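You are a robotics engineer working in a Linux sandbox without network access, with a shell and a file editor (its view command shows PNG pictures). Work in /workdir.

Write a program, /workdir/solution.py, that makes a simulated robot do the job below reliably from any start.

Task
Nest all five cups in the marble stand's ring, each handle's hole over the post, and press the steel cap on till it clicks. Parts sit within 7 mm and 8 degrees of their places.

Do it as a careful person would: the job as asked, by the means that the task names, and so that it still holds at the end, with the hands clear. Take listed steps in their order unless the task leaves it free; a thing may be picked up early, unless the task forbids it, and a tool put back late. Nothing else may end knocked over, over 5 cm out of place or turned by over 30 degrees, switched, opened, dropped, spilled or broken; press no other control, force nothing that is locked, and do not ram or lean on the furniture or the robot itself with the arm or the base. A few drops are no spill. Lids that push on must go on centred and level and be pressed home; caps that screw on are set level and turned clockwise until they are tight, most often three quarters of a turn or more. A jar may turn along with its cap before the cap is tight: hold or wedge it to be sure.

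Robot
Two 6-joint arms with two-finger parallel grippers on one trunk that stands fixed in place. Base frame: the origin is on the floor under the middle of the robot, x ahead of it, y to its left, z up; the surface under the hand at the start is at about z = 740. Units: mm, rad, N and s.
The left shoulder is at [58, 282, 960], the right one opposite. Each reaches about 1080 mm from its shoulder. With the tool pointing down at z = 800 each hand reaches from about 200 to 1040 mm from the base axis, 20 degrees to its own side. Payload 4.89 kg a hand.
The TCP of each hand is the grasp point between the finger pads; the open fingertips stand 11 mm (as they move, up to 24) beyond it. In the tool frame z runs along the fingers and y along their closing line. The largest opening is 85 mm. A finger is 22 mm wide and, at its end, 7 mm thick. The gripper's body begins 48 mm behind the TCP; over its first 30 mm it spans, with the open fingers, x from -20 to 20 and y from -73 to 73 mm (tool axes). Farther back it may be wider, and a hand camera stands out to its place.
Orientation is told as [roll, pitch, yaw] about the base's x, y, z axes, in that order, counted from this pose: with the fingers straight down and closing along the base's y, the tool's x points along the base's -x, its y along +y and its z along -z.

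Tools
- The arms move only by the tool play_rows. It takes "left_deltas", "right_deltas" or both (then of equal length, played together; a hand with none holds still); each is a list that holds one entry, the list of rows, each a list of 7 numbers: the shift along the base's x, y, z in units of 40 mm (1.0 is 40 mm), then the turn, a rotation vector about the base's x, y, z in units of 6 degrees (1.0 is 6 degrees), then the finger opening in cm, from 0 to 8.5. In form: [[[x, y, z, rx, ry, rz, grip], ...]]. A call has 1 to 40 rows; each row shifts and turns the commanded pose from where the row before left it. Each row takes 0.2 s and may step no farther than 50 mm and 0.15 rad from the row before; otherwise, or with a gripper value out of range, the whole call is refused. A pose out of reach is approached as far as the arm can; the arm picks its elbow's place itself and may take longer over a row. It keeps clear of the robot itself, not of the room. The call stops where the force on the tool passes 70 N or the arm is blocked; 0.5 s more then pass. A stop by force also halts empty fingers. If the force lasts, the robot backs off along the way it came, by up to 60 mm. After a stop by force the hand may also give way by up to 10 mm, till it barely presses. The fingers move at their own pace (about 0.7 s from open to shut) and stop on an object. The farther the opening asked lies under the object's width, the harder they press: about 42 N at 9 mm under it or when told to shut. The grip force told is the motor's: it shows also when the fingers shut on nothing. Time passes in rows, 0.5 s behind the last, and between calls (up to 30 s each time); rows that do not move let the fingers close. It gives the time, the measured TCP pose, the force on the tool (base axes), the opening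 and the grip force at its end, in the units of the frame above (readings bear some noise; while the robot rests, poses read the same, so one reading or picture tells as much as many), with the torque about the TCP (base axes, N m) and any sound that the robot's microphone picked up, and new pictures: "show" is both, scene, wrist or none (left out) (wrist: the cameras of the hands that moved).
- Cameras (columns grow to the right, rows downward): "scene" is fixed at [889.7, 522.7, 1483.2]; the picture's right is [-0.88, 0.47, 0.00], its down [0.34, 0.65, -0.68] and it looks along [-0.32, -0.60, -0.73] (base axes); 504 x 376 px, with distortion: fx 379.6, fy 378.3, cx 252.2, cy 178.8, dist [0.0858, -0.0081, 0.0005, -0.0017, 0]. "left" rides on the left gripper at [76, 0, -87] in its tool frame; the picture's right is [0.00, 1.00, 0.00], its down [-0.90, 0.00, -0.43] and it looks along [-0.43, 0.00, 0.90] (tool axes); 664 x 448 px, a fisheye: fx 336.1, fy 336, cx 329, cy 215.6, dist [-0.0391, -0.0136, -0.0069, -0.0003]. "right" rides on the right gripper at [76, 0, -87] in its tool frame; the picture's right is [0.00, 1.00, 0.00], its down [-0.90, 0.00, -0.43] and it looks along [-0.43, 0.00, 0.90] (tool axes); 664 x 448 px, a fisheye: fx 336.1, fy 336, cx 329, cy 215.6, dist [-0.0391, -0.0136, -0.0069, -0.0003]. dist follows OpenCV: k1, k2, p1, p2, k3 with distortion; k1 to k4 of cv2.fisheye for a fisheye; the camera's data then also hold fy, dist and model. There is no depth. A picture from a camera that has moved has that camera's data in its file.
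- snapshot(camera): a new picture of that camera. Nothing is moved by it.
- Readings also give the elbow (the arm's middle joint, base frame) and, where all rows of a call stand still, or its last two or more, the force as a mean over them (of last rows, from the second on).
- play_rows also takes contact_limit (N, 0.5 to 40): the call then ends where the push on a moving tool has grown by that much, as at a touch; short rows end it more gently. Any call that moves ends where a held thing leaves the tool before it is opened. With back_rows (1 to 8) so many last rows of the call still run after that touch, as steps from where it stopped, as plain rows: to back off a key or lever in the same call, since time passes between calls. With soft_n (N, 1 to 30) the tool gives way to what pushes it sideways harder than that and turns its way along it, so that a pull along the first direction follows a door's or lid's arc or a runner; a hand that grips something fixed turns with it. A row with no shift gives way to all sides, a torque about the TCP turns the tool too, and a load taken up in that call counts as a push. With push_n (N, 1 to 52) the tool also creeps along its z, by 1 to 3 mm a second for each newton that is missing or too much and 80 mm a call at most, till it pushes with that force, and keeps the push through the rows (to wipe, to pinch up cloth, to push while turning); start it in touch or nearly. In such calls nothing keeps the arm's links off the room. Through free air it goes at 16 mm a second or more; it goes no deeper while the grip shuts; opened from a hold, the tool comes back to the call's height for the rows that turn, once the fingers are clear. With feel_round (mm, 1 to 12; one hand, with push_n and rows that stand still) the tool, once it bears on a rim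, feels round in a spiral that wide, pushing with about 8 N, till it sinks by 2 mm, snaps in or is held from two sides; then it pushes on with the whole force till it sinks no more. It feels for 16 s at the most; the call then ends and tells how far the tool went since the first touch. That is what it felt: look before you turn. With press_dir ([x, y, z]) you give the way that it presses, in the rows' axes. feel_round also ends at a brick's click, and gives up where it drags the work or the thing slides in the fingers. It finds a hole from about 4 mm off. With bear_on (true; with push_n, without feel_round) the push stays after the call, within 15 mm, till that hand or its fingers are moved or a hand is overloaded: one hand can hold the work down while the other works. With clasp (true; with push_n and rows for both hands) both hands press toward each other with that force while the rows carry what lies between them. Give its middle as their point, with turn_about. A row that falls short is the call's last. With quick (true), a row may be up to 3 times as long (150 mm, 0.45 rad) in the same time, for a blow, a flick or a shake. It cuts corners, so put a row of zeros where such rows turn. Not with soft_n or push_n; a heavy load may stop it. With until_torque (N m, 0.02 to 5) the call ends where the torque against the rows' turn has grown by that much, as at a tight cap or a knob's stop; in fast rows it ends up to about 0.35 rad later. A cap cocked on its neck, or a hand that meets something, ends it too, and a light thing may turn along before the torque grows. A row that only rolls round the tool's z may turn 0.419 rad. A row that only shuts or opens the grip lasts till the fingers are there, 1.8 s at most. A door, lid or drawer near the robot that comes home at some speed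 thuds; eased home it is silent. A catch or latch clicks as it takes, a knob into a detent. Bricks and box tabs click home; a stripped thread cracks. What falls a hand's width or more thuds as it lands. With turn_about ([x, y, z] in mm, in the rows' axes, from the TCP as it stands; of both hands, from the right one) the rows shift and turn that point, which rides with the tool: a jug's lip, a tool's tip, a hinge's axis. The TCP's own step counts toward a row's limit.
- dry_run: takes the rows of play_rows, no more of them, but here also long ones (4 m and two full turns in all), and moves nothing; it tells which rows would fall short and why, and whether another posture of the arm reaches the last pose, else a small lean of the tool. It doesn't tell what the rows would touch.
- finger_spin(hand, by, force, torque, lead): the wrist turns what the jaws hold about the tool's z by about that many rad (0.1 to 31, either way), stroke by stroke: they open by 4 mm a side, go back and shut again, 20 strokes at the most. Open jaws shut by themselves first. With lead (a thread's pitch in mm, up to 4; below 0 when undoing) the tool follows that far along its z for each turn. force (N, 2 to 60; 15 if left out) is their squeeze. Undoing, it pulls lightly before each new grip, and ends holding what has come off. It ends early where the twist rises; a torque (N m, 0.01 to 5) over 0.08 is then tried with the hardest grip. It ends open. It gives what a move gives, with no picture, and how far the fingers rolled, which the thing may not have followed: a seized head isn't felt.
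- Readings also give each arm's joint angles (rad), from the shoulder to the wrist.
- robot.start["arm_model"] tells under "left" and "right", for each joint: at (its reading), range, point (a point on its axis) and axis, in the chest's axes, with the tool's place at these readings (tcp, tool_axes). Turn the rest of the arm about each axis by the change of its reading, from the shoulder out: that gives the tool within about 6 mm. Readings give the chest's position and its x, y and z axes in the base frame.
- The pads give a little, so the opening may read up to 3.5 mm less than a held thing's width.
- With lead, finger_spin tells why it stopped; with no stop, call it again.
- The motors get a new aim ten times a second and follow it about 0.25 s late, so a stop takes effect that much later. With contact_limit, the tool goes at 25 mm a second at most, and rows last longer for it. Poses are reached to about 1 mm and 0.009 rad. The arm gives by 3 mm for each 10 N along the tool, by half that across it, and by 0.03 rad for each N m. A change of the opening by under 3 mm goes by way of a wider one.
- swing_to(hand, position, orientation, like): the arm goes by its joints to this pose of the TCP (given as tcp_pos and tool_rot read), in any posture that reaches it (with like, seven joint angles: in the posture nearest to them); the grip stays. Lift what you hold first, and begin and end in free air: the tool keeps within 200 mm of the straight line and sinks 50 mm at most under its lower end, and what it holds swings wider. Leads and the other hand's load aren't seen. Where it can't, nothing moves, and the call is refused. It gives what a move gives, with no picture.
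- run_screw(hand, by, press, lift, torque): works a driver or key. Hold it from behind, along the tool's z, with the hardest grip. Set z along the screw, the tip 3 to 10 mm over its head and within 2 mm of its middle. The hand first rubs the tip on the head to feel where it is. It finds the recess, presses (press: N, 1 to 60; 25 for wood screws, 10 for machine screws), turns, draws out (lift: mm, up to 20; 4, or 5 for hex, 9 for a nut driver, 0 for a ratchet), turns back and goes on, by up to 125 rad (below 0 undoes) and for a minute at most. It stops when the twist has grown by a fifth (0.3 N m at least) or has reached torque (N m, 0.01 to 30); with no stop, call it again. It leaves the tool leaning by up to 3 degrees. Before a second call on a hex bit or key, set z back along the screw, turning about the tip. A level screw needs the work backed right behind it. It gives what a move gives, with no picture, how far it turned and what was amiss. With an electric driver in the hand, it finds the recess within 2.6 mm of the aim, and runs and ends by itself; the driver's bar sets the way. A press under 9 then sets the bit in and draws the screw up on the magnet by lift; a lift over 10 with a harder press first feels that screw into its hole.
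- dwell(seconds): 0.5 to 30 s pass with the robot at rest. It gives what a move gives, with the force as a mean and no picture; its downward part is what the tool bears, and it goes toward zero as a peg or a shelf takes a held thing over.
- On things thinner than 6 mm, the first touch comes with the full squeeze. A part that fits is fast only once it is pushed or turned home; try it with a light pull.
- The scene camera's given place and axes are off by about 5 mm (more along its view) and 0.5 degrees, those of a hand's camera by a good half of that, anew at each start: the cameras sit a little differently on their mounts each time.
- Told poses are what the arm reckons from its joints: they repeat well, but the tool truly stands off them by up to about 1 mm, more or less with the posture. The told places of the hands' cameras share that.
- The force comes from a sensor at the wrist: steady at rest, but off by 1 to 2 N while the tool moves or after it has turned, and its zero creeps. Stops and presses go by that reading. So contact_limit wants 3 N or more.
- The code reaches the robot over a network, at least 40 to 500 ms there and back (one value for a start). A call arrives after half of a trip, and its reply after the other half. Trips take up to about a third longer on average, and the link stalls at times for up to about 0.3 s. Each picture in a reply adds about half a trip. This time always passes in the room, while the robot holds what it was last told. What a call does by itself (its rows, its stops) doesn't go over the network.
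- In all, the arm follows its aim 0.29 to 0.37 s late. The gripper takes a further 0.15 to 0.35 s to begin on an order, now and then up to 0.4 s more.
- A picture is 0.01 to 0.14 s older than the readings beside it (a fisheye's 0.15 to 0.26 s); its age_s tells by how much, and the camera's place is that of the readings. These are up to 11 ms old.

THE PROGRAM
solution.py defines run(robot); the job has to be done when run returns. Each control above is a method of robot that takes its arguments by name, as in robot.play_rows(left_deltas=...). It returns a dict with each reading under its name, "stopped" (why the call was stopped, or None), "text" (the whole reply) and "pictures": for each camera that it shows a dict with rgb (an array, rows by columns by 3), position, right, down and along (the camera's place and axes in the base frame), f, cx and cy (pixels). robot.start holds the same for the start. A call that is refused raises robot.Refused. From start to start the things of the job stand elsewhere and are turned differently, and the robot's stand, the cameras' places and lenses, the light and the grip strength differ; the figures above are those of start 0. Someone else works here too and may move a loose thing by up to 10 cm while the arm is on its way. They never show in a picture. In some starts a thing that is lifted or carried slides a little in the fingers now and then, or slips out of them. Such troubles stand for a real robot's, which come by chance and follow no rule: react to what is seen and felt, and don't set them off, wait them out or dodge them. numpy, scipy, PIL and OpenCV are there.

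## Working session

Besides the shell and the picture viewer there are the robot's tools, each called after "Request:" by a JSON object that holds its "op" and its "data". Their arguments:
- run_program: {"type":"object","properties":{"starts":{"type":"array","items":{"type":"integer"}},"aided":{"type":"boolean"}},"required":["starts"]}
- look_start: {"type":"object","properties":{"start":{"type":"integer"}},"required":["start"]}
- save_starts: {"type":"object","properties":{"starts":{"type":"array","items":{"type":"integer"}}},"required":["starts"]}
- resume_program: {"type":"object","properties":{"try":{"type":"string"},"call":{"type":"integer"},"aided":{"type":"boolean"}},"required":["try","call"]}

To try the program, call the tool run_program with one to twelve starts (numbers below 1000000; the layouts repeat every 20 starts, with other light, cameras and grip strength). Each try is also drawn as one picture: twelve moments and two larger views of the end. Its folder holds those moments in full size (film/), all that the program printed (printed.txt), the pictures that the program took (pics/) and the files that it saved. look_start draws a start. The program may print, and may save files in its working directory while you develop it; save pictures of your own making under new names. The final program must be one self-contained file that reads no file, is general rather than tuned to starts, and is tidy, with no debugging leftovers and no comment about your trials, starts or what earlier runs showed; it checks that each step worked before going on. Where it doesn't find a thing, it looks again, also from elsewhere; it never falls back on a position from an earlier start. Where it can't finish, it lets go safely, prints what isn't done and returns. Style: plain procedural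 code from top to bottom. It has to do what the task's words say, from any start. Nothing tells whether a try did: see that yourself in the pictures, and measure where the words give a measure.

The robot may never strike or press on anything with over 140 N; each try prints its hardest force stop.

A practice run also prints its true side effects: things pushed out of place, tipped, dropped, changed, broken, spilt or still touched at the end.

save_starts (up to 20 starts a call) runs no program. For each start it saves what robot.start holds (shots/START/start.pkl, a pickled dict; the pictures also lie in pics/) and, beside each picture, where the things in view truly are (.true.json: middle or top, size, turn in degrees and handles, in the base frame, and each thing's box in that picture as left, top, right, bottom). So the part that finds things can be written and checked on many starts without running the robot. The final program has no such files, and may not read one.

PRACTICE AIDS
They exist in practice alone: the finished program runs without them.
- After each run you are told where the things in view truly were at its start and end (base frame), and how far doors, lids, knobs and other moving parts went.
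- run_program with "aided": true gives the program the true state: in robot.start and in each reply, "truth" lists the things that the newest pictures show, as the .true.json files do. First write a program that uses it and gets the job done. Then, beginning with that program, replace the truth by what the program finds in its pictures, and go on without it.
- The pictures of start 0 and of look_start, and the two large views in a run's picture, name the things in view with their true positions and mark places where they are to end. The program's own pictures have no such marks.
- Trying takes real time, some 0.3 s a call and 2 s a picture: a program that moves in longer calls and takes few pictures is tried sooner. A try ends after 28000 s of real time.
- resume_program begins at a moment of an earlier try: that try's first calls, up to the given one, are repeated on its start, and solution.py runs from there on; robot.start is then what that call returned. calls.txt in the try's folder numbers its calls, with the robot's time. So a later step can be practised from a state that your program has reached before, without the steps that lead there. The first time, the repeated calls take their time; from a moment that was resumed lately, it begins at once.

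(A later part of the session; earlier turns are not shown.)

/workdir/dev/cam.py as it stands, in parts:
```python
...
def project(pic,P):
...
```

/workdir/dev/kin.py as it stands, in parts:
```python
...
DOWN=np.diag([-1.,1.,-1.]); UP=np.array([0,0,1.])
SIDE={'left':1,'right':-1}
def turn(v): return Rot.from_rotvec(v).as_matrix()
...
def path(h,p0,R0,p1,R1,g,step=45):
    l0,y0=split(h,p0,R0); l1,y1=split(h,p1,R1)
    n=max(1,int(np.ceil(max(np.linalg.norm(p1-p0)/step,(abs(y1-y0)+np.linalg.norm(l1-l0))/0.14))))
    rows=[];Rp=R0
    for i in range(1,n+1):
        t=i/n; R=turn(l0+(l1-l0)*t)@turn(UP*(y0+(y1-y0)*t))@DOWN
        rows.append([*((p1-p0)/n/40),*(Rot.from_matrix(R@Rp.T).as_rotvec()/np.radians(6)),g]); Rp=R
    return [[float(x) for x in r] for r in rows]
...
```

Request:
{"op": "run_program", "data": {"starts": [40,42,43,46,47,48,51,52,53,56,57,58], "aided": true}}

```text
start 40: the program ran to its end; ended at 49 s after 14 calls; force stops 0; side effects: none; picture: runs/007_start40/film.png
truly, at the start (base frame, mm): marble cup stand middle [560.0, -30.0, 788.0], turned -157.0 degrees; black nesting cup middle [842.0, -96.0, 763.0], turned -153.0 degrees; blue nesting cup middle [670.0, 186.0, 768.0], turned -99.0 degrees; purple nesting cup middle [810.0, 236.0, 770.0], turned 147.0 degrees; pink nesting cup middle [630.0, -406.0, 763.0], turned -144.0 degrees; white nesting cup middle [556.0, 223.0, 768.0], turned 97.0 degrees; steel end cap middle [694.0, -43.0, 752.0], turned -50.0 degrees; stand pillar middle [566.0, 352.0, 789.0], turned -90.0 degrees; stand pillar middle [618.0, 352.0, 789.0], turned -90.0 degrees; green drying mat middle [678.0, 183.0, 742.0], turned -93.0 degrees; wafer roll middle [666.0, 352.0, 783.0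], turned -90.0 degrees; wafer roll middle [702.0, 352.0, 783.0], turned -90.0 degrees; wafer roll middle [738.0, 352.0, 783.0], turned -90.0 degrees; pink ice cream ball middle [576.0, 440.0, 771.0], turned -20.0 degrees; wafer roll middle [774.0, 352.0, 783.0], turned -90.0 degrees; cream drying mat middle [675.0, -286.0, 742.0], turned -91.0 degrees
truly, at the end (base frame, mm): marble cup stand middle [560.0, -30.0, 788.0], turned -157.0 degrees; black nesting cup middle [842.0, -96.0, 763.0], turned -153.0 degrees; blue nesting cup middle [670.0, 186.0, 768.0], turned -99.0 degrees; purple nesting cup middle [810.0, 236.0, 770.0], turned 147.0 degrees; pink nesting cup middle [630.0, -406.0, 763.0], turned -144.0 degrees; white nesting cup middle [556.0, 223.0, 768.0], turned 97.0 degrees; steel end cap middle [694.0, -43.0, 752.0], turned -50.0 degrees; wafer roll middle [774.0, 352.0, 783.0], turned -90.0 degrees; wafer roll middle [738.0, 352.0, 783.0], turned -90.0 degrees; wafer roll middle [702.0, 352.0, 783.0], turned -90.0 degrees; galaxy sign middle [847.0, 385.0, 772.0], turned -90.0 degrees; wafer roll middle [666.0, 352.0, 783.0], turned -90.0 degrees; green drying mat middle [678.0, 183.0, 742.0], turned -93.0 degrees; topping board middle [701.0, 400.0, 755.0], turned -90.0 degrees; stand pillar middle [618.0, 352.0, 789.0], turned -90.0 degrees; black ice cream ball middle [786.0, 440.0, 771.0], turned 50.0 degrees

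start 42: the program ran to its end; ended at 46 s after 14 calls; force stops 0; side effects: none; picture: runs/007_start42/film.png
truly, at the start (base frame, mm): marble cup stand middle [730.0, 53.0, 788.0], turned -87.0 degrees; black nesting cup middle [892.0, -134.0, 768.0], turned 6.0 degrees; blue nesting cup middle [904.0, 75.0, 763.0], turned -68.0 degrees; purple nesting cup middle [915.0, 282.0, 763.0], turned -26.0 degrees; pink nesting cup middle [738.0, -120.0, 768.0], turned 112.0 degrees; white nesting cup middle [703.0, 173.0, 754.0], turned 9.0 degrees; steel end cap middle [619.0, 94.0, 752.0], turned 19.0 degrees; stand pillar middle [616.0, 452.0, 789.0], turned -90.0 degrees; stand pillar middle [668.0, 452.0, 789.0], turned -90.0 degrees; wafer roll middle [716.0, 452.0, 783.0], turned -90.0 degrees; wafer roll middle [752.0, 452.0, 783.0], turned -90.0 degrees; pink ice cream ball middle [626.0, 540.0, 771.0], turned -20.0 degrees; wafer roll middle [788.0, 452.0, 783.0], turned -90.0 degrees; green drying mat middle [733.0, 287.0, 742.0], turned -89.0 degrees; cream drying mat middle [754.0, -188.0, 742.0], turned -69.0 degrees; purple ice cream ball middle [696.0, 540.0, 771.0], turned 120.0 degrees
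truly, at the end (base frame, mm): marble cup stand middle [730.0, 53.0, 788.0], turned -87.0 degrees; black nesting cup middle [892.0, -134.0, 768.0], turned 6.0 degrees; blue nesting cup middle [904.0, 75.0, 763.0], turned -68.0 degrees; purple nesting cup middle [915.0, 282.0, 763.0], turned -26.0 degrees; pink nesting cup middle [738.0, -120.0, 768.0], turned 112.0 degrees; white nesting cup middle [703.0, 173.0, 754.0], turned 9.0 degrees; steel end cap middle [619.0, 94.0, 752.0], turned 19.0 degrees; wafer roll middle [824.0, 452.0, 783.0], turned -90.0 degrees; galaxy sign middle [897.0, 485.0, 772.0], turned -90.0 degrees; green drying mat middle [733.0, 287.0, 742.0], turned -89.0 degrees; wafer roll middle [788.0, 452.0, 783.0], turned -90.0 degrees; wafer roll middle [752.0, 452.0, 783.0], turned -90.0 degrees; wafer roll middle [716.0, 452.0, 783.0], turned -90.0 degrees; black ice cream ball middle [836.0, 540.0, 771.0], turned 50.0 degrees; purple t-shirt middle [439.0, -607.0, 771.0], its own corners (two of the hem, then the upper outer ends) [[383.0, -686.0, 742.0], [361.0, -512.0, 745.0], [430.0, -541.0, 741.0], [439.0, -629.0, 741.0]], the middle of its top edge [456.0, -533.0, 746.0], 19% lying open; topping board middle [751.0, 500.0, 755.0], turned -90.0 degrees

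start 43: the program ran to its end; ended at 44 s after 14 calls; force stops 0; side effects: none; picture: runs/007_start43/film.png
truly, at the start (base frame, mm): marble cup stand middle [633.0, 17.0, 788.0], turned -90.0 degrees; black nesting cup middle [742.0, -277.0, 768.0], turned -117.0 degrees; blue nesting cup middle [782.0, 21.0, 763.0], turned -92.0 degrees; purple nesting cup middle [715.0, 313.0, 768.0], turned 134.0 degrees; pink nesting cup middle [456.0, 94.0, 763.0], turned 156.0 degrees; white nesting cup middle [522.0, 302.0, 750.0], turned 87.0 degrees; steel end cap middle [542.0, -198.0, 757.0], turned 48.0 degrees; green drying mat middle [679.0, 295.0, 742.0], turned -85.0 degrees; wafer roll middle [652.0, 452.0, 783.0], turned -90.0 degrees; wafer roll middle [688.0, 452.0, 783.0], turned -90.0 degrees; wafer roll middle [616.0, 452.0, 783.0], turned -90.0 degrees; wafer roll middle [724.0, 452.0, 783.0], turned -90.0 degrees; stand pillar middle [568.0, 452.0, 789.0], turned -90.0 degrees; stand pillar middle [516.0, 452.0, 789.0], turned -90.0 degrees; cream drying mat middle [679.0, -192.0, 742.0], turned -95.0 degrees; topping board middle [651.0, 500.0, 755.0], turned -90.0 degrees
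truly, at the end (base frame, mm): marble cup stand middle [633.0, 17.0, 788.0], turned -90.0 degrees; black nesting cup middle [742.0, -277.0, 768.0], turned -117.0 degrees; blue nesting cup middle [782.0, 21.0, 763.0], turned -92.0 degrees; purple nesting cup middle [715.0, 313.0, 768.0], turned 134.0 degrees; pink nesting cup middle [456.0, 94.0, 763.0], turned 156.0 degrees; white nesting cup middle [522.0, 302.0, 750.0], turned 87.0 degrees; steel end cap middle [542.0, -198.0, 757.0], turned 48.0 degrees; green drying mat middle [679.0, 295.0, 742.0], turned -85.0 degrees; wafer roll middle [688.0, 452.0, 783.0], turned -90.0 degrees; wafer roll middle [724.0, 452.0, 783.0], turned -90.0 degrees; wafer roll middle [652.0, 452.0, 783.0], turned -90.0 degrees; wafer roll middle [616.0, 452.0, 783.0], turned -90.0 degrees; stand pillar middle [568.0, 452.0, 789.0], turned -90.0 degrees; galaxy sign middle [797.0, 485.0, 772.0], turned -90.0 degrees; topping board middle [651.0, 500.0, 755.0], turned -90.0 degrees; stand pillar middle [516.0, 452.0, 789.0], turned -90.0 degrees

start 46: the program ran to its end; ended at 44 s after 14 calls; force stops 0; side effects: none; picture: runs/007_start46/film.png
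truly, at the start (base frame, mm): marble cup stand middle [443.0, 38.0, 788.0], turned -71.0 degrees; black nesting cup middle [656.0, -232.0, 768.0], turned -174.0 degrees; blue nesting cup middle [584.0, 242.0, 768.0], turned -99.0 degrees; purple nesting cup middle [712.0, 224.0, 768.0], turned 62.0 degrees; pink nesting cup middle [724.0, -58.0, 763.0], turned 40.0 degrees; white nesting cup middle [400.0, 282.0, 749.0], turned 129.0 degrees; steel end cap middle [439.0, -302.0, 752.0], turned 90.0 degrees; stand pillar middle [568.0, 402.0, 789.0], turned -90.0 degrees; wafer roll middle [616.0, 402.0, 783.0], turned -90.0 degrees; wafer roll middle [652.0, 402.0, 783.0], turned -90.0 degrees; stand pillar middle [516.0, 402.0, 789.0], turned -90.0 degrees; green drying mat middle [592.0, 240.0, 742.0], turned -93.0 degrees; wafer roll middle [688.0, 402.0, 783.0], turned -90.0 degrees; wafer roll middle [724.0, 402.0, 783.0], turned -90.0 degrees; topping board middle [651.0, 450.0, 755.0], turned -90.0 degrees; purple ice cream ball middle [596.0, 490.0, 771.0], turned 120.0 degrees
truly, at the end (base frame, mm): marble cup stand middle [443.0, 38.0, 788.0], turned -71.0 degrees; black nesting cup middle [656.0, -232.0, 768.0], turned -174.0 degrees; blue nesting cup middle [584.0, 242.0, 768.0], turned -99.0 degrees; purple nesting cup middle [712.0, 224.0, 768.0], turned 62.0 degrees; pink nesting cup middle [724.0, -58.0, 763.0], turned 40.0 degrees; white nesting cup middle [400.0, 282.0, 749.0], turned 129.0 degrees; steel end cap middle [439.0, -302.0, 752.0], turned 90.0 degrees; stand pillar middle [516.0, 402.0, 789.0], turned -90.0 degrees; stand pillar middle [568.0, 402.0, 789.0], turned -90.0 degrees; green drying mat middle [592.0, 240.0, 742.0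], turned -93.0 degrees; pink ice cream ball middle [526.0, 490.0, 771.0], turned -20.0 degrees; wafer roll middle [616.0, 402.0, 783.0], turned -90.0 degrees; wafer roll middle [652.0, 402.0, 783.0], turned -90.0 degrees; purple ice cream ball middle [596.0, 490.0, 771.0], turned 120.0 degrees; topping board middle [651.0, 450.0, 755.0], turned -90.0 degrees; wafer roll middle [688.0, 402.0, 783.0], turned -90.0 degrees

start 47: the program ran to its end; ended at 50 s after 14 calls; force stops 0; side effects: none; picture: runs/007_start47/film.png
truly, at the start (base frame, mm): marble cup stand middle [857.0, 28.0, 788.0], turned -99.0 degrees; black nesting cup middle [884.0, -175.0, 764.0], turned 9.0 degrees; blue nesting cup middle [667.0, 256.0, 768.0], turned 89.0 degrees; purple nesting cup middle [891.0, 229.0, 763.0], turned -107.0 degrees; pink nesting cup middle [675.0, -313.0, 768.0], turned -127.0 degrees; white nesting cup middle [574.0, 133.0, 768.0], turned -105.0 degrees; steel end cap middle [431.0, -262.0, 752.0], turned -92.0 degrees; wafer roll middle [702.0, 402.0, 783.0], turned -90.0 degrees; wafer roll middle [666.0, 402.0, 783.0], turned -90.0 degrees; wafer roll middle [738.0, 402.0, 783.0], turned -90.0 degrees; stand pillar middle [618.0, 402.0, 789.0], turned -90.0 degrees; wafer roll middle [774.0, 402.0, 783.0], turned -90.0 degrees; stand pillar middle [566.0, 402.0, 789.0], turned -90.0 degrees; green drying mat middle [686.0, 243.0, 742.0], turned -88.0 degrees; topping board middle [701.0, 450.0, 755.0], turned -90.0 degrees; blue ice cream ball middle [716.0, 490.0, 771.0], turned -90.0 degrees
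truly, at the end (base frame, mm): marble cup stand middle [857.0, 28.0, 788.0], turned -99.0 degrees; black nesting cup middle [884.0, -175.0, 764.0], turned 9.0 degrees; blue nesting cup middle [667.0, 256.0, 768.0], turned 89.0 degrees; purple nesting cup middle [891.0, 229.0, 763.0], turned -107.0 degrees; pink nesting cup middle [675.0, -313.0, 768.0], turned -127.0 degrees; white nesting cup middle [574.0, 133.0, 768.0], turned -105.0 degrees; steel end cap middle [431.0, -262.0, 752.0], turned -92.0 degrees; green drying mat middle [686.0, 243.0, 742.0], turned -88.0 degrees; wafer roll middle [666.0, 402.0, 783.0], turned -90.0 degrees; wafer roll middle [702.0, 402.0, 783.0], turned -90.0 degrees; stand pillar middle [618.0, 402.0, 789.0], turned -90.0 degrees; wafer roll middle [738.0, 402.0, 783.0], turned -90.0 degrees; stand pillar middle [566.0, 402.0, 789.0], turned -90.0 degrees; wafer roll middle [774.0, 402.0, 783.0], turned -90.0 degrees; topping board middle [701.0, 450.0, 755.0], turned -90.0 degrees; purple ice cream ball middle [646.0, 490.0, 771.0], turned 120.0 degrees

start 48: the program ran to its end; ended at 49 s after 14 calls; force stops 0; side effects: none; picture: runs/007_start48/film.png
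truly, at the start (base frame, mm): marble cup stand middle [838.0, 87.0, 788.0], turned 168.0 degrees; black nesting cup middle [441.0, 2.0, 763.0], turned -126.0 degrees; blue nesting cup middle [769.0, 343.0, 768.0], turned -90.0 degrees; purple nesting cup middle [890.0, 355.0, 768.0], turned 101.0 degrees; pink nesting cup middle [643.0, 131.0, 763.0], turned -65.0 degrees; white nesting cup middle [556.0, 317.0, 763.0], turned -38.0 degrees; steel end cap middle [825.0, -184.0, 757.0], turned -62.0 degrees; stand pillar middle [616.0, 502.0, 789.0], turned -90.0 degrees; stand pillar middle [668.0, 502.0, 789.0], turned -90.0 degrees; wafer roll middle [716.0, 502.0, 783.0], turned -90.0 degrees; wafer roll middle [752.0, 502.0, 783.0], turned -90.0 degrees; green drying mat middle [777.0, 342.0, 742.0], turned -84.0 degrees; cream drying mat middle [723.0, -176.0, 742.0], turned -114.0 degrees; wafer roll middle [788.0, 502.0, 783.0], turned -90.0 degrees; pink ice cream ball middle [626.0, 590.0, 771.0], turned -20.0 degrees; wafer roll middle [824.0, 502.0, 783.0], turned -90.0 degrees
truly, at the end (base frame, mm): marble cup stand middle [838.0, 87.0, 788.0], turned 168.0 degrees; black nesting cup middle [441.0, 2.0, 763.0], turned -126.0 degrees; blue nesting cup middle [769.0, 343.0, 768.0], turned -90.0 degrees; purple nesting cup middle [890.0, 355.0, 768.0], turned 101.0 degrees; pink nesting cup middle [643.0, 131.0, 763.0], turned -65.0 degrees; white nesting cup middle [556.0, 317.0, 763.0], turned -38.0 degrees; steel end cap middle [825.0, -184.0, 757.0], turned -62.0 degrees; wafer roll middle [824.0, 502.0, 783.0], turned -90.0 degrees; green drying mat middle [777.0, 342.0, 742.0], turned -84.0 degrees; wafer roll middle [788.0, 502.0, 783.0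], turned -90.0 degrees; galaxy sign middle [897.0, 535.0, 772.0], turned -90.0 degrees; wafer roll middle [752.0, 502.0, 783.0], turned -90.0 degrees; wafer roll middle [716.0, 502.0, 783.0], turned -90.0 degrees; black ice cream ball middle [836.0, 590.0, 771.0], turned 50.0 degrees; topping board middle [751.0, 550.0, 755.0], turned -90.0 degrees; stand pillar middle [668.0, 502.0, 789.0], turned -90.0 degrees

start 51: the program ran to its end; ended at 49 s after 14 calls; force stops 0; side effects: none; picture: runs/007_start51/film.png
truly, at the start (base frame, mm): marble cup stand middle [408.0, 87.0, 788.0], turned 98.0 degrees; black nesting cup middle [607.0, -235.0, 768.0], turned -59.0 degrees; blue nesting cup middle [376.0, 280.0, 763.0], turned 178.0 degrees; purple nesting cup middle [742.0, 368.0, 768.0], turned 96.0 degrees; pink nesting cup middle [836.0, 72.0, 763.0], turned -57.0 degrees; white nesting cup middle [562.0, 94.0, 763.0], turned 150.0 degrees; steel end cap middle [623.0, 206.0, 752.0], turned -73.0 degrees; stand pillar middle [516.0, 502.0, 789.0], turned -90.0 degrees; stand pillar middle [568.0, 502.0, 789.0], turned -90.0 degrees; wafer roll middle [616.0, 502.0, 783.0], turned -90.0 degrees; wafer roll middle [652.0, 502.0, 783.0], turned -90.0 degrees; green drying mat middle [647.0, 347.0, 742.0], turned -90.0 degrees; pink ice cream ball middle [526.0, 590.0, 771.0], turned -20.0 degrees; wafer roll middle [688.0, 502.0, 783.0], turned -90.0 degrees; purple ice cream ball middle [596.0, 590.0, 771.0], turned 120.0 degrees; wafer roll middle [724.0, 502.0, 783.0], turned -90.0 degrees
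truly, at the end (base frame, mm): marble cup stand middle [408.0, 87.0, 788.0], turned 98.0 degrees; black nesting cup middle [607.0, -235.0, 768.0], turned -59.0 degrees; blue nesting cup middle [376.0, 280.0, 763.0], turned 178.0 degrees; purple nesting cup middle [742.0, 368.0, 768.0], turned 96.0 degrees; pink nesting cup middle [836.0, 72.0, 763.0], turned -57.0 degrees; white nesting cup middle [562.0, 94.0, 763.0], turned 150.0 degrees; steel end cap middle [623.0, 206.0, 752.0], turned -73.0 degrees; wafer roll middle [724.0, 502.0, 783.0], turned -90.0 degrees; wafer roll middle [688.0, 502.0, 783.0], turned -90.0 degrees; wafer roll middle [652.0, 502.0, 783.0], turned -90.0 degrees; green drying mat middle [647.0, 347.0, 742.0], turned -90.0 degrees; galaxy sign middle [797.0, 535.0, 772.0], turned -90.0 degrees; wafer roll middle [616.0, 502.0, 783.0], turned -90.0 degrees; topping board middle [651.0, 550.0, 755.0], turned -90.0 degrees; stand pillar middle [568.0, 502.0, 789.0], turned -90.0 degrees; black ice cream ball middle [736.0, 590.0, 771.0], turned 50.0 degrees

start 52: the program ran to its end; ended at 48 s after 14 calls; force stops 0; side effects: none; picture: runs/007_start52/film.png
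truly, at the start (base frame, mm): marble cup stand middle [627.0, 56.0, 788.0], turned -71.0 degrees; black nesting cup middle [373.0, -82.0, 763.0], turned 149.0 degrees; blue nesting cup middle [580.0, 299.0, 768.0], turned -92.0 degrees; purple nesting cup middle [829.0, 144.0, 763.0], turned -175.0 degrees; pink nesting cup middle [593.0, -255.0, 770.0], turned 102.0 degrees; white nesting cup middle [448.0, 94.0, 763.0], turned -165.0 degrees; steel end cap middle [555.0, -128.0, 757.0], turned 145.0 degrees; cream drying mat middle [636.0, -180.0, 742.0], turned -90.0 degrees; green drying mat middle [588.0, 298.0, 742.0], turned -86.0 degrees; stand pillar middle [516.0, 452.0, 789.0], turned -90.0 degrees; stand pillar middle [568.0, 452.0, 789.0], turned -90.0 degrees; wafer roll middle [616.0, 452.0, 783.0], turned -90.0 degrees; wafer roll middle [652.0, 452.0, 783.0], turned -90.0 degrees; wafer roll middle [688.0, 452.0, 783.0], turned -90.0 degrees; wafer roll middle [724.0, 452.0, 783.0], turned -90.0 degrees; topping board middle [651.0, 500.0, 755.0], turned -90.0 degrees
truly, at the end (base frame, mm): marble cup stand middle [627.0, 56.0, 788.0], turned -71.0 degrees; black nesting cup middle [373.0, -82.0, 763.0], turned 149.0 degrees; blue nesting cup middle [580.0, 299.0, 768.0], turned -92.0 degrees; purple nesting cup middle [829.0, 144.0, 763.0], turned -175.0 degrees; pink nesting cup middle [593.0, -255.0, 770.0], turned 102.0 degrees; white nesting cup middle [448.0, 94.0, 763.0], turned -165.0 degrees; steel end cap middle [555.0, -128.0, 757.0], turned 145.0 degrees; green drying mat middle [588.0, 298.0, 742.0], turned -86.0 degrees; stand pillar middle [568.0, 452.0, 789.0], turned -90.0 degrees; wafer roll middle [616.0, 452.0, 783.0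], turned -90.0 degrees; stand pillar middle [516.0, 452.0, 789.0], turned -90.0 degrees; wafer roll middle [652.0, 452.0, 783.0], turned -90.0 degrees; wafer roll middle [688.0, 452.0, 783.0], turned -90.0 degrees; wafer roll middle [724.0, 452.0, 783.0], turned -90.0 degrees; topping board middle [651.0, 500.0, 755.0], turned -90.0 degrees; purple ice cream ball middle [596.0, 540.0, 771.0], turned 120.0 degrees

start 53: the program ran to its end; ended at 54 s after 14 calls; force stops 0; side effects: none; picture: runs/007_start53/film.png
truly, at the start (base frame, mm): marble cup stand middle [655.0, 76.0, 788.0], turned 19.0 degrees; black nesting cup middle [804.0, -177.0, 768.0], turned 168.0 degrees; blue nesting cup middle [834.0, 85.0, 763.0], turned -83.0 degrees; purple nesting cup middle [925.0, 315.0, 764.0], turned -38.0 degrees; pink nesting cup middle [557.0, -158.0, 768.0], turned -99.0 degrees; white nesting cup middle [533.0, 281.0, 759.0], turned -179.0 degrees; steel end cap middle [475.0, 66.0, 752.0], turned -69.0 degrees; green drying mat middle [734.0, 324.0, 742.0], turned -86.0 degrees; stand pillar middle [618.0, 502.0, 789.0], turned -90.0 degrees; wafer roll middle [666.0, 502.0, 783.0], turned -90.0 degrees; stand pillar middle [566.0, 502.0, 789.0], turned -90.0 degrees; wafer roll middle [702.0, 502.0, 783.0], turned -90.0 degrees; cream drying mat middle [691.0, -141.0, 742.0], turned -87.0 degrees; wafer roll middle [738.0, 502.0, 783.0], turned -90.0 degrees; wafer roll middle [774.0, 502.0, 783.0], turned -90.0 degrees; topping board middle [701.0, 550.0, 755.0], turned -90.0 degrees
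truly, at the end (base frame, mm): marble cup stand middle [655.0, 76.0, 788.0], turned 19.0 degrees; black nesting cup middle [804.0, -177.0, 768.0], turned 168.0 degrees; blue nesting cup middle [834.0, 85.0, 763.0], turned -83.0 degrees; purple nesting cup middle [925.0, 315.0, 764.0], turned -38.0 degrees; pink nesting cup middle [557.0, -158.0, 768.0], turned -99.0 degrees; white nesting cup middle [533.0, 281.0, 759.0], turned -179.0 degrees; steel end cap middle [475.0, 66.0, 752.0], turned -69.0 degrees; green drying mat middle [734.0, 324.0, 742.0], turned -86.0 degrees; galaxy sign middle [847.0, 535.0, 772.0], turned -90.0 degrees; wafer roll middle [774.0, 502.0, 783.0], turned -90.0 degrees; purple t-shirt middle [389.0, -557.0, 771.0], its own corners (two of the hem, then the upper outer ends) [[333.0, -636.0, 742.0], [311.0, -462.0, 745.0], [380.0, -491.0, 741.0], [389.0, -579.0, 741.0]], the middle of its top edge [406.0, -483.0, 746.0], 19% lying open; wafer roll middle [738.0, 502.0, 783.0], turned -90.0 degrees; wafer roll middle [702.0, 502.0, 783.0], turned -90.0 degrees; black ice cream ball middle [786.0, 590.0, 771.0], turned 50.0 degrees; wafer roll middle [666.0, 502.0, 783.0], turned -90.0 degrees; topping board middle [701.0, 550.0, 755.0], turned -90.0 degrees

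start 56: the program ran to its end; ended at 66 s after 14 calls; force stops 0; side effects: none; picture: runs/007_start56/film.png
truly, at the start (base frame, mm): marble cup stand middle [840.0, -92.0, 788.0], turned 96.0 degrees; black nesting cup middle [563.0, -134.0, 763.0], turned -79.0 degrees; blue nesting cup middle [738.0, 130.0, 768.0], turned -93.0 degrees; purple nesting cup middle [849.0, 105.0, 768.0], turned 104.0 degrees; pink nesting cup middle [707.0, -143.0, 763.0], turned 66.0 degrees; white nesting cup middle [598.0, 39.0, 768.0], turned 172.0 degrees; steel end cap middle [568.0, -345.0, 752.0], turned 145.0 degrees; cream drying mat middle [734.0, -360.0, 742.0], turned -100.0 degrees; stand pillar middle [616.0, 302.0, 789.0], turned -90.0 degrees; stand pillar middle [668.0, 302.0, 789.0], turned -90.0 degrees; wafer roll middle [716.0, 302.0, 783.0], turned -90.0 degrees; green drying mat middle [746.0, 128.0, 742.0], turned -87.0 degrees; wafer roll middle [752.0, 302.0, 783.0], turned -90.0 degrees; pink ice cream ball middle [626.0, 390.0, 771.0], turned -20.0 degrees; wafer roll middle [788.0, 302.0, 783.0], turned -90.0 degrees; purple ice cream ball middle [696.0, 390.0, 771.0], turned 120.0 degrees
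truly, at the end (base frame, mm): marble cup stand middle [840.0, -92.0, 788.0], turned 96.0 degrees; black nesting cup middle [563.0, -134.0, 763.0], turned -79.0 degrees; blue nesting cup middle [738.0, 130.0, 768.0], turned -93.0 degrees; purple nesting cup middle [849.0, 105.0, 768.0], turned 104.0 degrees; pink nesting cup middle [707.0, -143.0, 763.0], turned 66.0 degrees; white nesting cup middle [598.0, 39.0, 768.0], turned 172.0 degrees; steel end cap middle [568.0, -345.0, 752.0], turned 145.0 degrees; green drying mat middle [746.0, 128.0, 742.0], turned -87.0 degrees; wafer roll middle [752.0, 302.0, 783.0], turned -90.0 degrees; wafer roll middle [716.0, 302.0, 783.0], turned -90.0 degrees; wafer roll middle [788.0, 302.0, 783.0], turned -90.0 degrees; stand pillar middle [668.0, 302.0, 789.0], turned -90.0 degrees; wafer roll middle [824.0, 302.0, 783.0], turned -90.0 degrees; stand pillar middle [616.0, 302.0, 789.0], turned -90.0 degrees; topping board middle [751.0, 350.0, 755.0], turned -90.0 degrees; galaxy sign middle [897.0, 335.0, 772.0], turned -90.0 degrees

start 57: the program ran to its end; ended at 56 s after 14 calls; force stops 0; side effects: none; picture: runs/007_start57/film.png
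truly, at the start (base frame, mm): marble cup stand middle [511.0, -98.0, 788.0], turned -145.0 degrees; black nesting cup middle [718.0, -272.0, 768.0], turned -145.0 degrees; blue nesting cup middle [773.0, -74.0, 763.0], turned -117.0 degrees; purple nesting cup middle [754.0, 184.0, 767.0], turned -103.0 degrees; pink nesting cup middle [550.0, -358.0, 771.0], turned 91.0 degrees; white nesting cup middle [585.0, 229.0, 768.0], turned 7.0 degrees; steel end cap middle [463.0, -348.0, 751.0], turned 131.0 degrees; green drying mat middle [599.0, 194.0, 742.0], turned -97.0 degrees; cream drying mat middle [629.0, -295.0, 742.0], turned -96.0 degrees; purple t-shirt middle [339.0, -707.0, 771.0], its own corners (two of the hem, then the upper outer ends) [[283.0, -786.0, 742.0], [262.0, -612.0, 745.0], [330.0, -641.0, 741.0], [339.0, -728.0, 741.0]], the middle of its top edge [357.0, -632.0, 746.0], 19% lying open; checked dishcloth middle [601.0, -700.0, 742.0], its own corners [[464.0, -571.0, 741.0], [463.0, -831.0, 741.0], [740.0, -836.0, 741.0], [735.0, -564.0, 741.0]], 97% lying open; stand pillar middle [568.0, 352.0, 789.0], turned -90.0 degrees; stand pillar middle [516.0, 352.0, 789.0], turned -90.0 degrees; wafer roll middle [616.0, 352.0, 783.0], turned -90.0 degrees; wafer roll middle [652.0, 352.0, 783.0], turned -90.0 degrees
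truly, at the end (base frame, mm): marble cup stand middle [511.0, -98.0, 788.0], turned -145.0 degrees; black nesting cup middle [718.0, -272.0, 768.0], turned -145.0 degrees; blue nesting cup middle [773.0, -74.0, 763.0], turned -117.0 degrees; purple nesting cup middle [754.0, 184.0, 767.0], turned -103.0 degrees; pink nesting cup middle [550.0, -358.0, 771.0], turned 91.0 degrees; white nesting cup middle [585.0, 229.0, 768.0], turned 7.0 degrees; steel end cap middle [463.0, -348.0, 751.0], turned 131.0 degrees; green drying mat middle [599.0, 194.0, 742.0], turned -97.0 degrees; wafer roll middle [616.0, 352.0, 783.0], turned -90.0 degrees; stand pillar middle [568.0, 352.0, 789.0], turned -90.0 degrees; wafer roll middle [652.0, 352.0, 783.0], turned -90.0 degrees; wafer roll middle [688.0, 352.0, 783.0], turned -90.0 degrees; stand pillar middle [516.0, 352.0, 789.0], turned -90.0 degrees; wafer roll middle [724.0, 352.0, 783.0], turned -90.0 degrees; topping board middle [651.0, 400.0, 755.0], turned -90.0 degrees; purple ice cream ball middle [596.0, 440.0, 771.0], turned 120.0 degrees

start 58: the program ran to its end; ended at 55 s after 14 calls; force stops 0; side effects: none; picture: runs/007_start58/film.png
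truly, at the start (base frame, mm): marble cup stand middle [596.0, 56.0, 788.0], turned -19.0 degrees; black nesting cup middle [872.0, -206.0, 768.0], turned 119.0 degrees; blue nesting cup middle [861.0, 328.0, 768.0], turned -177.0 degrees; purple nesting cup middle [775.0, 66.0, 763.0], turned -112.0 degrees; pink nesting cup middle [650.0, -221.0, 768.0], turned -69.0 degrees; white nesting cup middle [454.0, 297.0, 763.0], turned 132.0 degrees; steel end cap middle [556.0, -64.0, 752.0], turned -26.0 degrees; cream drying mat middle [773.0, -184.0, 742.0], turned -90.0 degrees; stand pillar middle [616.0, 452.0, 789.0], turned -90.0 degrees; stand pillar middle [668.0, 452.0, 789.0], turned -90.0 degrees; wafer roll middle [716.0, 452.0, 783.0], turned -90.0 degrees; wafer roll middle [752.0, 452.0, 783.0], turned -90.0 degrees; wafer roll middle [788.0, 452.0, 783.0], turned -90.0 degrees; pink ice cream ball middle [626.0, 540.0, 771.0], turned -20.0 degrees; green drying mat middle [816.0, 259.0, 742.0], turned -97.0 degrees; wafer roll middle [824.0, 452.0, 783.0], turned -90.0 degrees
truly, at the end (base frame, mm): marble cup stand middle [596.0, 56.0, 788.0], turned -19.0 degrees; black nesting cup middle [872.0, -206.0, 768.0], turned 119.0 degrees; blue nesting cup middle [861.0, 328.0, 768.0], turned -177.0 degrees; purple nesting cup middle [775.0, 66.0, 763.0], turned -112.0 degrees; pink nesting cup middle [650.0, -221.0, 768.0], turned -69.0 degrees; white nesting cup middle [454.0, 297.0, 763.0], turned 132.0 degrees; steel end cap middle [556.0, -64.0, 752.0], turned -26.0 degrees; green drying mat middle [816.0, 259.0, 742.0], turned -97.0 degrees; wafer roll middle [824.0, 452.0, 783.0], turned -90.0 degrees; wafer roll middle [788.0, 452.0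, 783.0], turned -90.0 degrees; wafer roll middle [752.0, 452.0, 783.0], turned -90.0 degrees; wafer roll middle [716.0, 452.0, 783.0], turned -90.0 degrees; galaxy sign middle [897.0, 485.0, 772.0], turned -90.0 degrees; stand pillar middle [668.0, 452.0, 789.0], turned -90.0 degrees; topping board middle [751.0, 500.0, 755.0], turned -90.0 degrees; black ice cream ball middle [836.0, 540.0, 771.0], turned 50.0 degrees
```

```bash
cd /workdir
python3 -c "
import pickle,cv2,numpy as np
ims=[]
for s in [40,42,43,46,47,48,51,52,53,56,57,58]:
    L=pickle.load(open(f'runs/007_start{s}/log.pkl','rb'))
    ims.append(cv2.resize(L[4+(s%2)]['pic']['rgb'][:,:,::-1],None,fx=.7,fy=.7,interpolation=cv2.INTER_AREA))
cv2.imwrite('pics/a.png',np.vstack([np.hstack(ims[i:i+3]) for i in range(0,12,3)]))
ims=[]
for s in [0,1,2,3,5,8]:
    d=pickle.load(open(f'shots/{s}/start.pkl','rb'))
    ims.append(cv2.resize(d['pictures']['right']['rgb'][245:395,120:250,::-1],None,fx=3.5,fy=3.5,interpolation=cv2.INTER_CUBIC))
g=(255*(np.vstack([np.hstack(ims[:3]),np.hstack(ims[3:])])/255.)**.6).astype('uint8')
cv2.imwrite('pics/b.png',g)
"
```

```text
(no output)
```

View /workdir/pics/a.png

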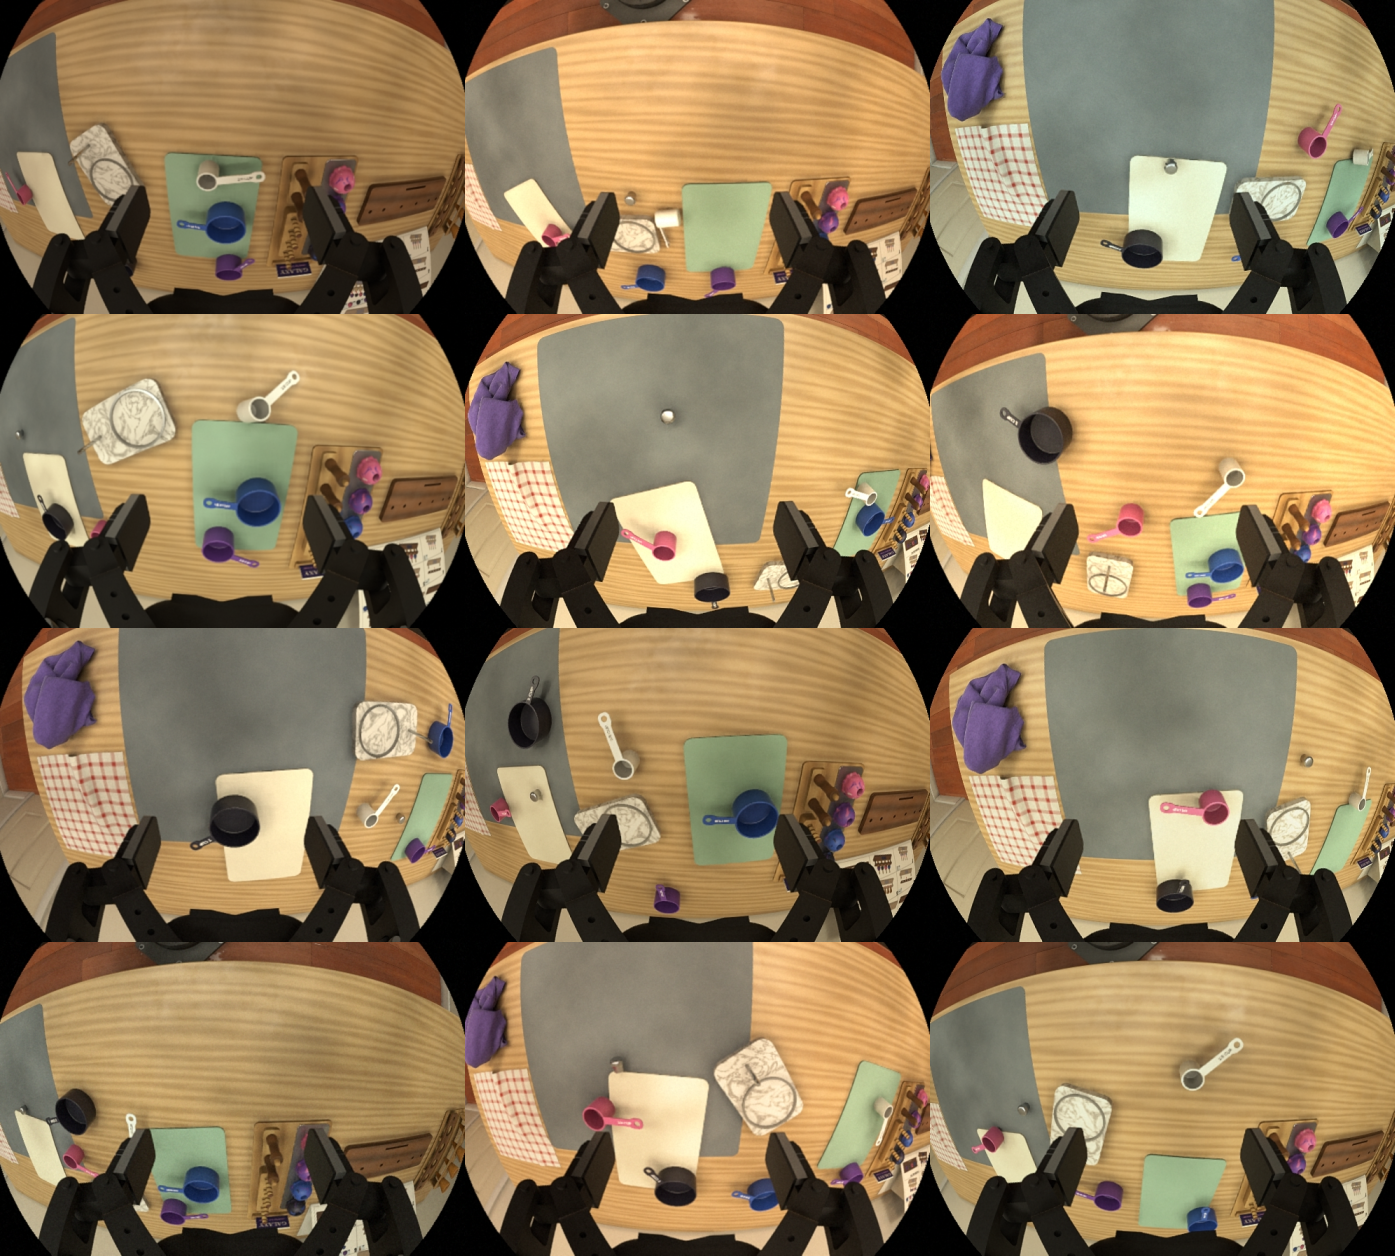

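View /workdir/pics/b.png

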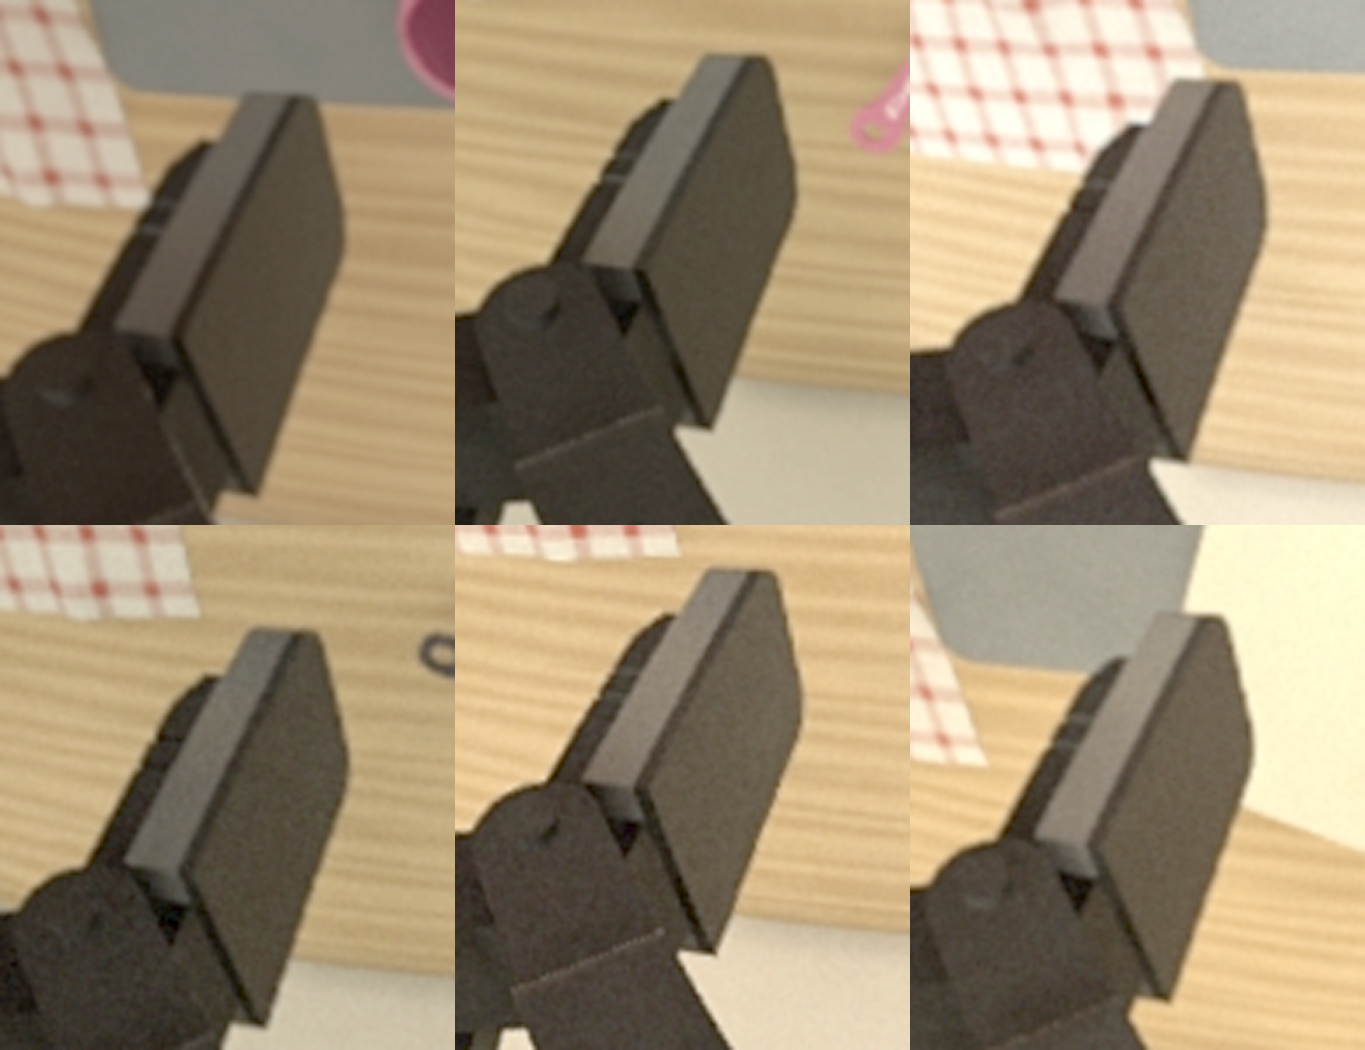

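```bash
cd /workdir; cat > dev/t5.py <<'E'
import pickle,sys,glob;sys.path.insert(0,'dev')
from cam import *
from kin import *
offs=[];ims=[]
for s in range(40):
    d=pickle.load(open(f'shots/{s}/start.pkl','rb'))
    for h in SIDE:
        p=d['pictures'][h]; t=np.array(d[h+'_tcp_pos']); R=Rot.from_euler('xyz',d[h+'_tool_rot']).as_matrix()@DOWN
        offs.append([*(R.T@(p['position']-t)),*(R.T@p['right']),*(R.T@p['along']),p['f'],p['fy'],p['cx'],p['cy'],*p['dist'],d[h+'_gripper_width']])
offs=np.array(offs); np.set_printoptions(suppress=True,precision=4,linewidth=150)
print(offs.mean(0)); print(offs.std(0)); print(offs[::2].mean(0)[:9],offs[1::2].mean(0)[:9])
L=pickle.load(open('runs/007_start42/log.pkl','rb'))
for l in L[:8]:
    t,R=l['pose'];p=l['pic']; print(l['hand'],R.T@(p['position']-t),R.T@p['right'],R.T@p['along'],p['age_s'])
im=L[4]['pic']['rgb'][240:,20:340,::-1]
cv2.imwrite('pics/a.png',cv2.resize((255*(im/255.)**.55).astype('uint8'),None,fx=4,fy=4,interpolation=cv2.INTER_CUBIC))
E
python3 dev/t5.py
```

```text
[ 76.1949   0.0471 -86.6632  -0.0003   1.      -0.0001  -0.43    -0.       0.9028 336.1    336.     329.     215.6     -0.0391  -0.0136  -0.0069
  -0.0003  85.16  ]
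[0.5095 0.4467 0.6725 0.0011 0.     0.001  0.0011 0.001  0.0005 0.     0.     0.     0.     0.     0.     0.     0.     0.0995]
[ 76.2452   0.1738 -87.185   -0.0002   1.      -0.      -0.4301  -0.0001   0.9028] [ 76.1446  -0.0796 -86.1415  -0.0004   1.      -0.0002  -0.43     0.       0.9028]
left [ 76.8   0.3 -87.5] [-0.0004  1.     -0.0002] [-0.4303  0.      0.9027] 0.209
right [ 75.9   0.5 -86. ] [-0.001   1.     -0.0006] [-0.4294  0.0001  0.9031] 0.169
left [ 77.125   -0.3    -87.5544] [-0.0004  1.     -0.0002] [-0.4295  0.      0.9031] 0.223
right [ 76.    0.6 -86.1] [-0.0011  1.     -0.0005] [-0.4304  0.      0.9026] 0.183
left [ 77.1246   0.2    -87.7544] [-0.0005  1.     -0.0002] [-0.4293  0.      0.9032] 0.213
right [ 76.1278   0.7    -86.1524] [-0.0013  1.     -0.0008] [-0.4285  0.0001  0.9036] 0.174
right [ 75.9583   0.7485 -86.0955] [-0.0001  1.0001 -0.0007] [-0.4303  0.0005  0.9027] 0.179
right [ 75.7573  -0.4083 -86.1314] [-0.0006  1.     -0.0009] [-0.4309  0.0006  0.9024] 0.167
```

View /workdir/pics/a.png

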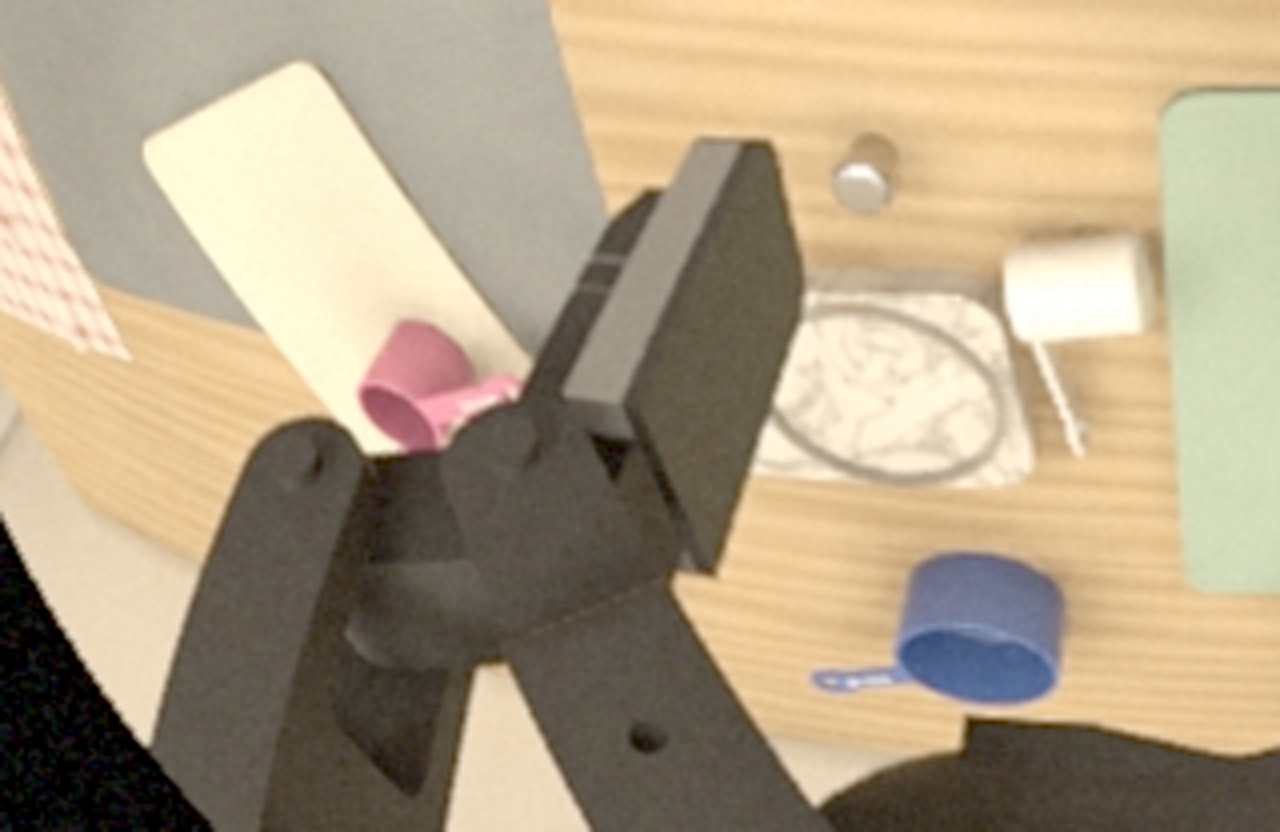

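```bash
cd /workdir; cat > dev/t6.py <<'E'
# back-project hand-picked gripper outline corners onto known planes, then refine on all start pictures
import pickle,sys;sys.path.insert(0,'dev')
from cam import *
from kin import *
from scipy.optimize import least_squares
np.set_printoptions(suppress=True,precision=2,linewidth=150)
A0=np.array([[0,1,0],[-.9028,0,-.43],[-.43,0,.9028]]); C0=np.array([76.2,0,-86.7])
def nominal(pic,d=np.zeros(6)):
    A=A0@turn(d[3:]).T
    return dict(pic,position=C0+d[:3],right=A[0],down=A[1],along=A[2])
pics=[]
for s in range(40):
    d=pickle.load(open(f'shots/{s}/start.pkl','rb'))
    pics+=[d['pictures'][h] for h in SIDE]
med=np.median([p['rgb'].astype(float).mean(2) for p in pics],0)
med=cv2.resize((255*np.clip(med/200,0,1)**.6).astype('uint8')[240:,20:340],None,fx=4,fy=4,interpolation=cv2.INTER_CUBIC)
med=cv2.cvtColor(med,cv2.COLOR_GRAY2BGR)
p=nominal(pics[0])
def back(u,v,ax,val):
    f=lambda a:project(p,np.insert(a,ax,val))-[u,v]
    return np.insert(least_squares(f,[0,-30] if ax!=2 else [0,0]).x,ax,val)
def draw(P,c=(0,0,255)):
    P=np.array(P,float); P[:,1]*=-1
    for a,b in zip(P[:-1],P[1:]):
        uv=(project(p,a+np.linspace(0,1,8)[:,None]*(b-a))-[20,240]+.5)*4
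        cv2.polylines(med,[uv.astype('int32')],False,c,1)
draw([[11,49.6,-26.5],[11,49.6,11],[11,42.6,11],[-11,42.6,11],[-11,42.6,-26.5],[11,42.6,-26.5]])
draw([[19.5,12.7,-77],[19.5,50.3,-34]],(0,255,0)); draw([[-19.5,12.7,-77],[-19.5,50.3,-34]],(0,255,0))
for nm,u,v,ax,val in [('link a',668,585,0,19.5),('link a',668,585,0,-19.5),('link b',815,805,0,19.5),('link b',815,805,0,-19.5),('outer',255,450,0,19.5),('outer',150,745,0,19.5),('outer',255,450,0,13.5),('outer',150,745,0,13.5),('palm',968,722,2,-63),('palm',1230,762,2,-63),('palm',968,722,0,-30),('palm',968,722,0,0),('palm',968,722,0,30)]:
    print(nm,back(u/4+20-.5,v/4+240-.5,ax,val))
cv2.imwrite('pics/a.png',med)
E
python3 dev/t6.py
```

```text
link a [ 19.5  -29.6  -49.87]
link a [-19.5  -49.96 -24.55]
link b [ 19.5  -19.01 -61.81]
link b [-19.5  -32.08 -44.68]
outer [ 19.5  -61.99 -47.69]
outer [ 19.5  -58.87 -73.47]
outer [ 13.5  -68.55 -43.56]
outer [ 13.5  -65.1  -72.06]
palm [ 32.56  -9.64 -63.  ]
palm [ 30.17  -0.29 -63.  ]
palm [-30.   -23.46 -29.02]
palm [  0.   -16.84 -45.31]
palm [ 30.   -10.21 -61.61]
```

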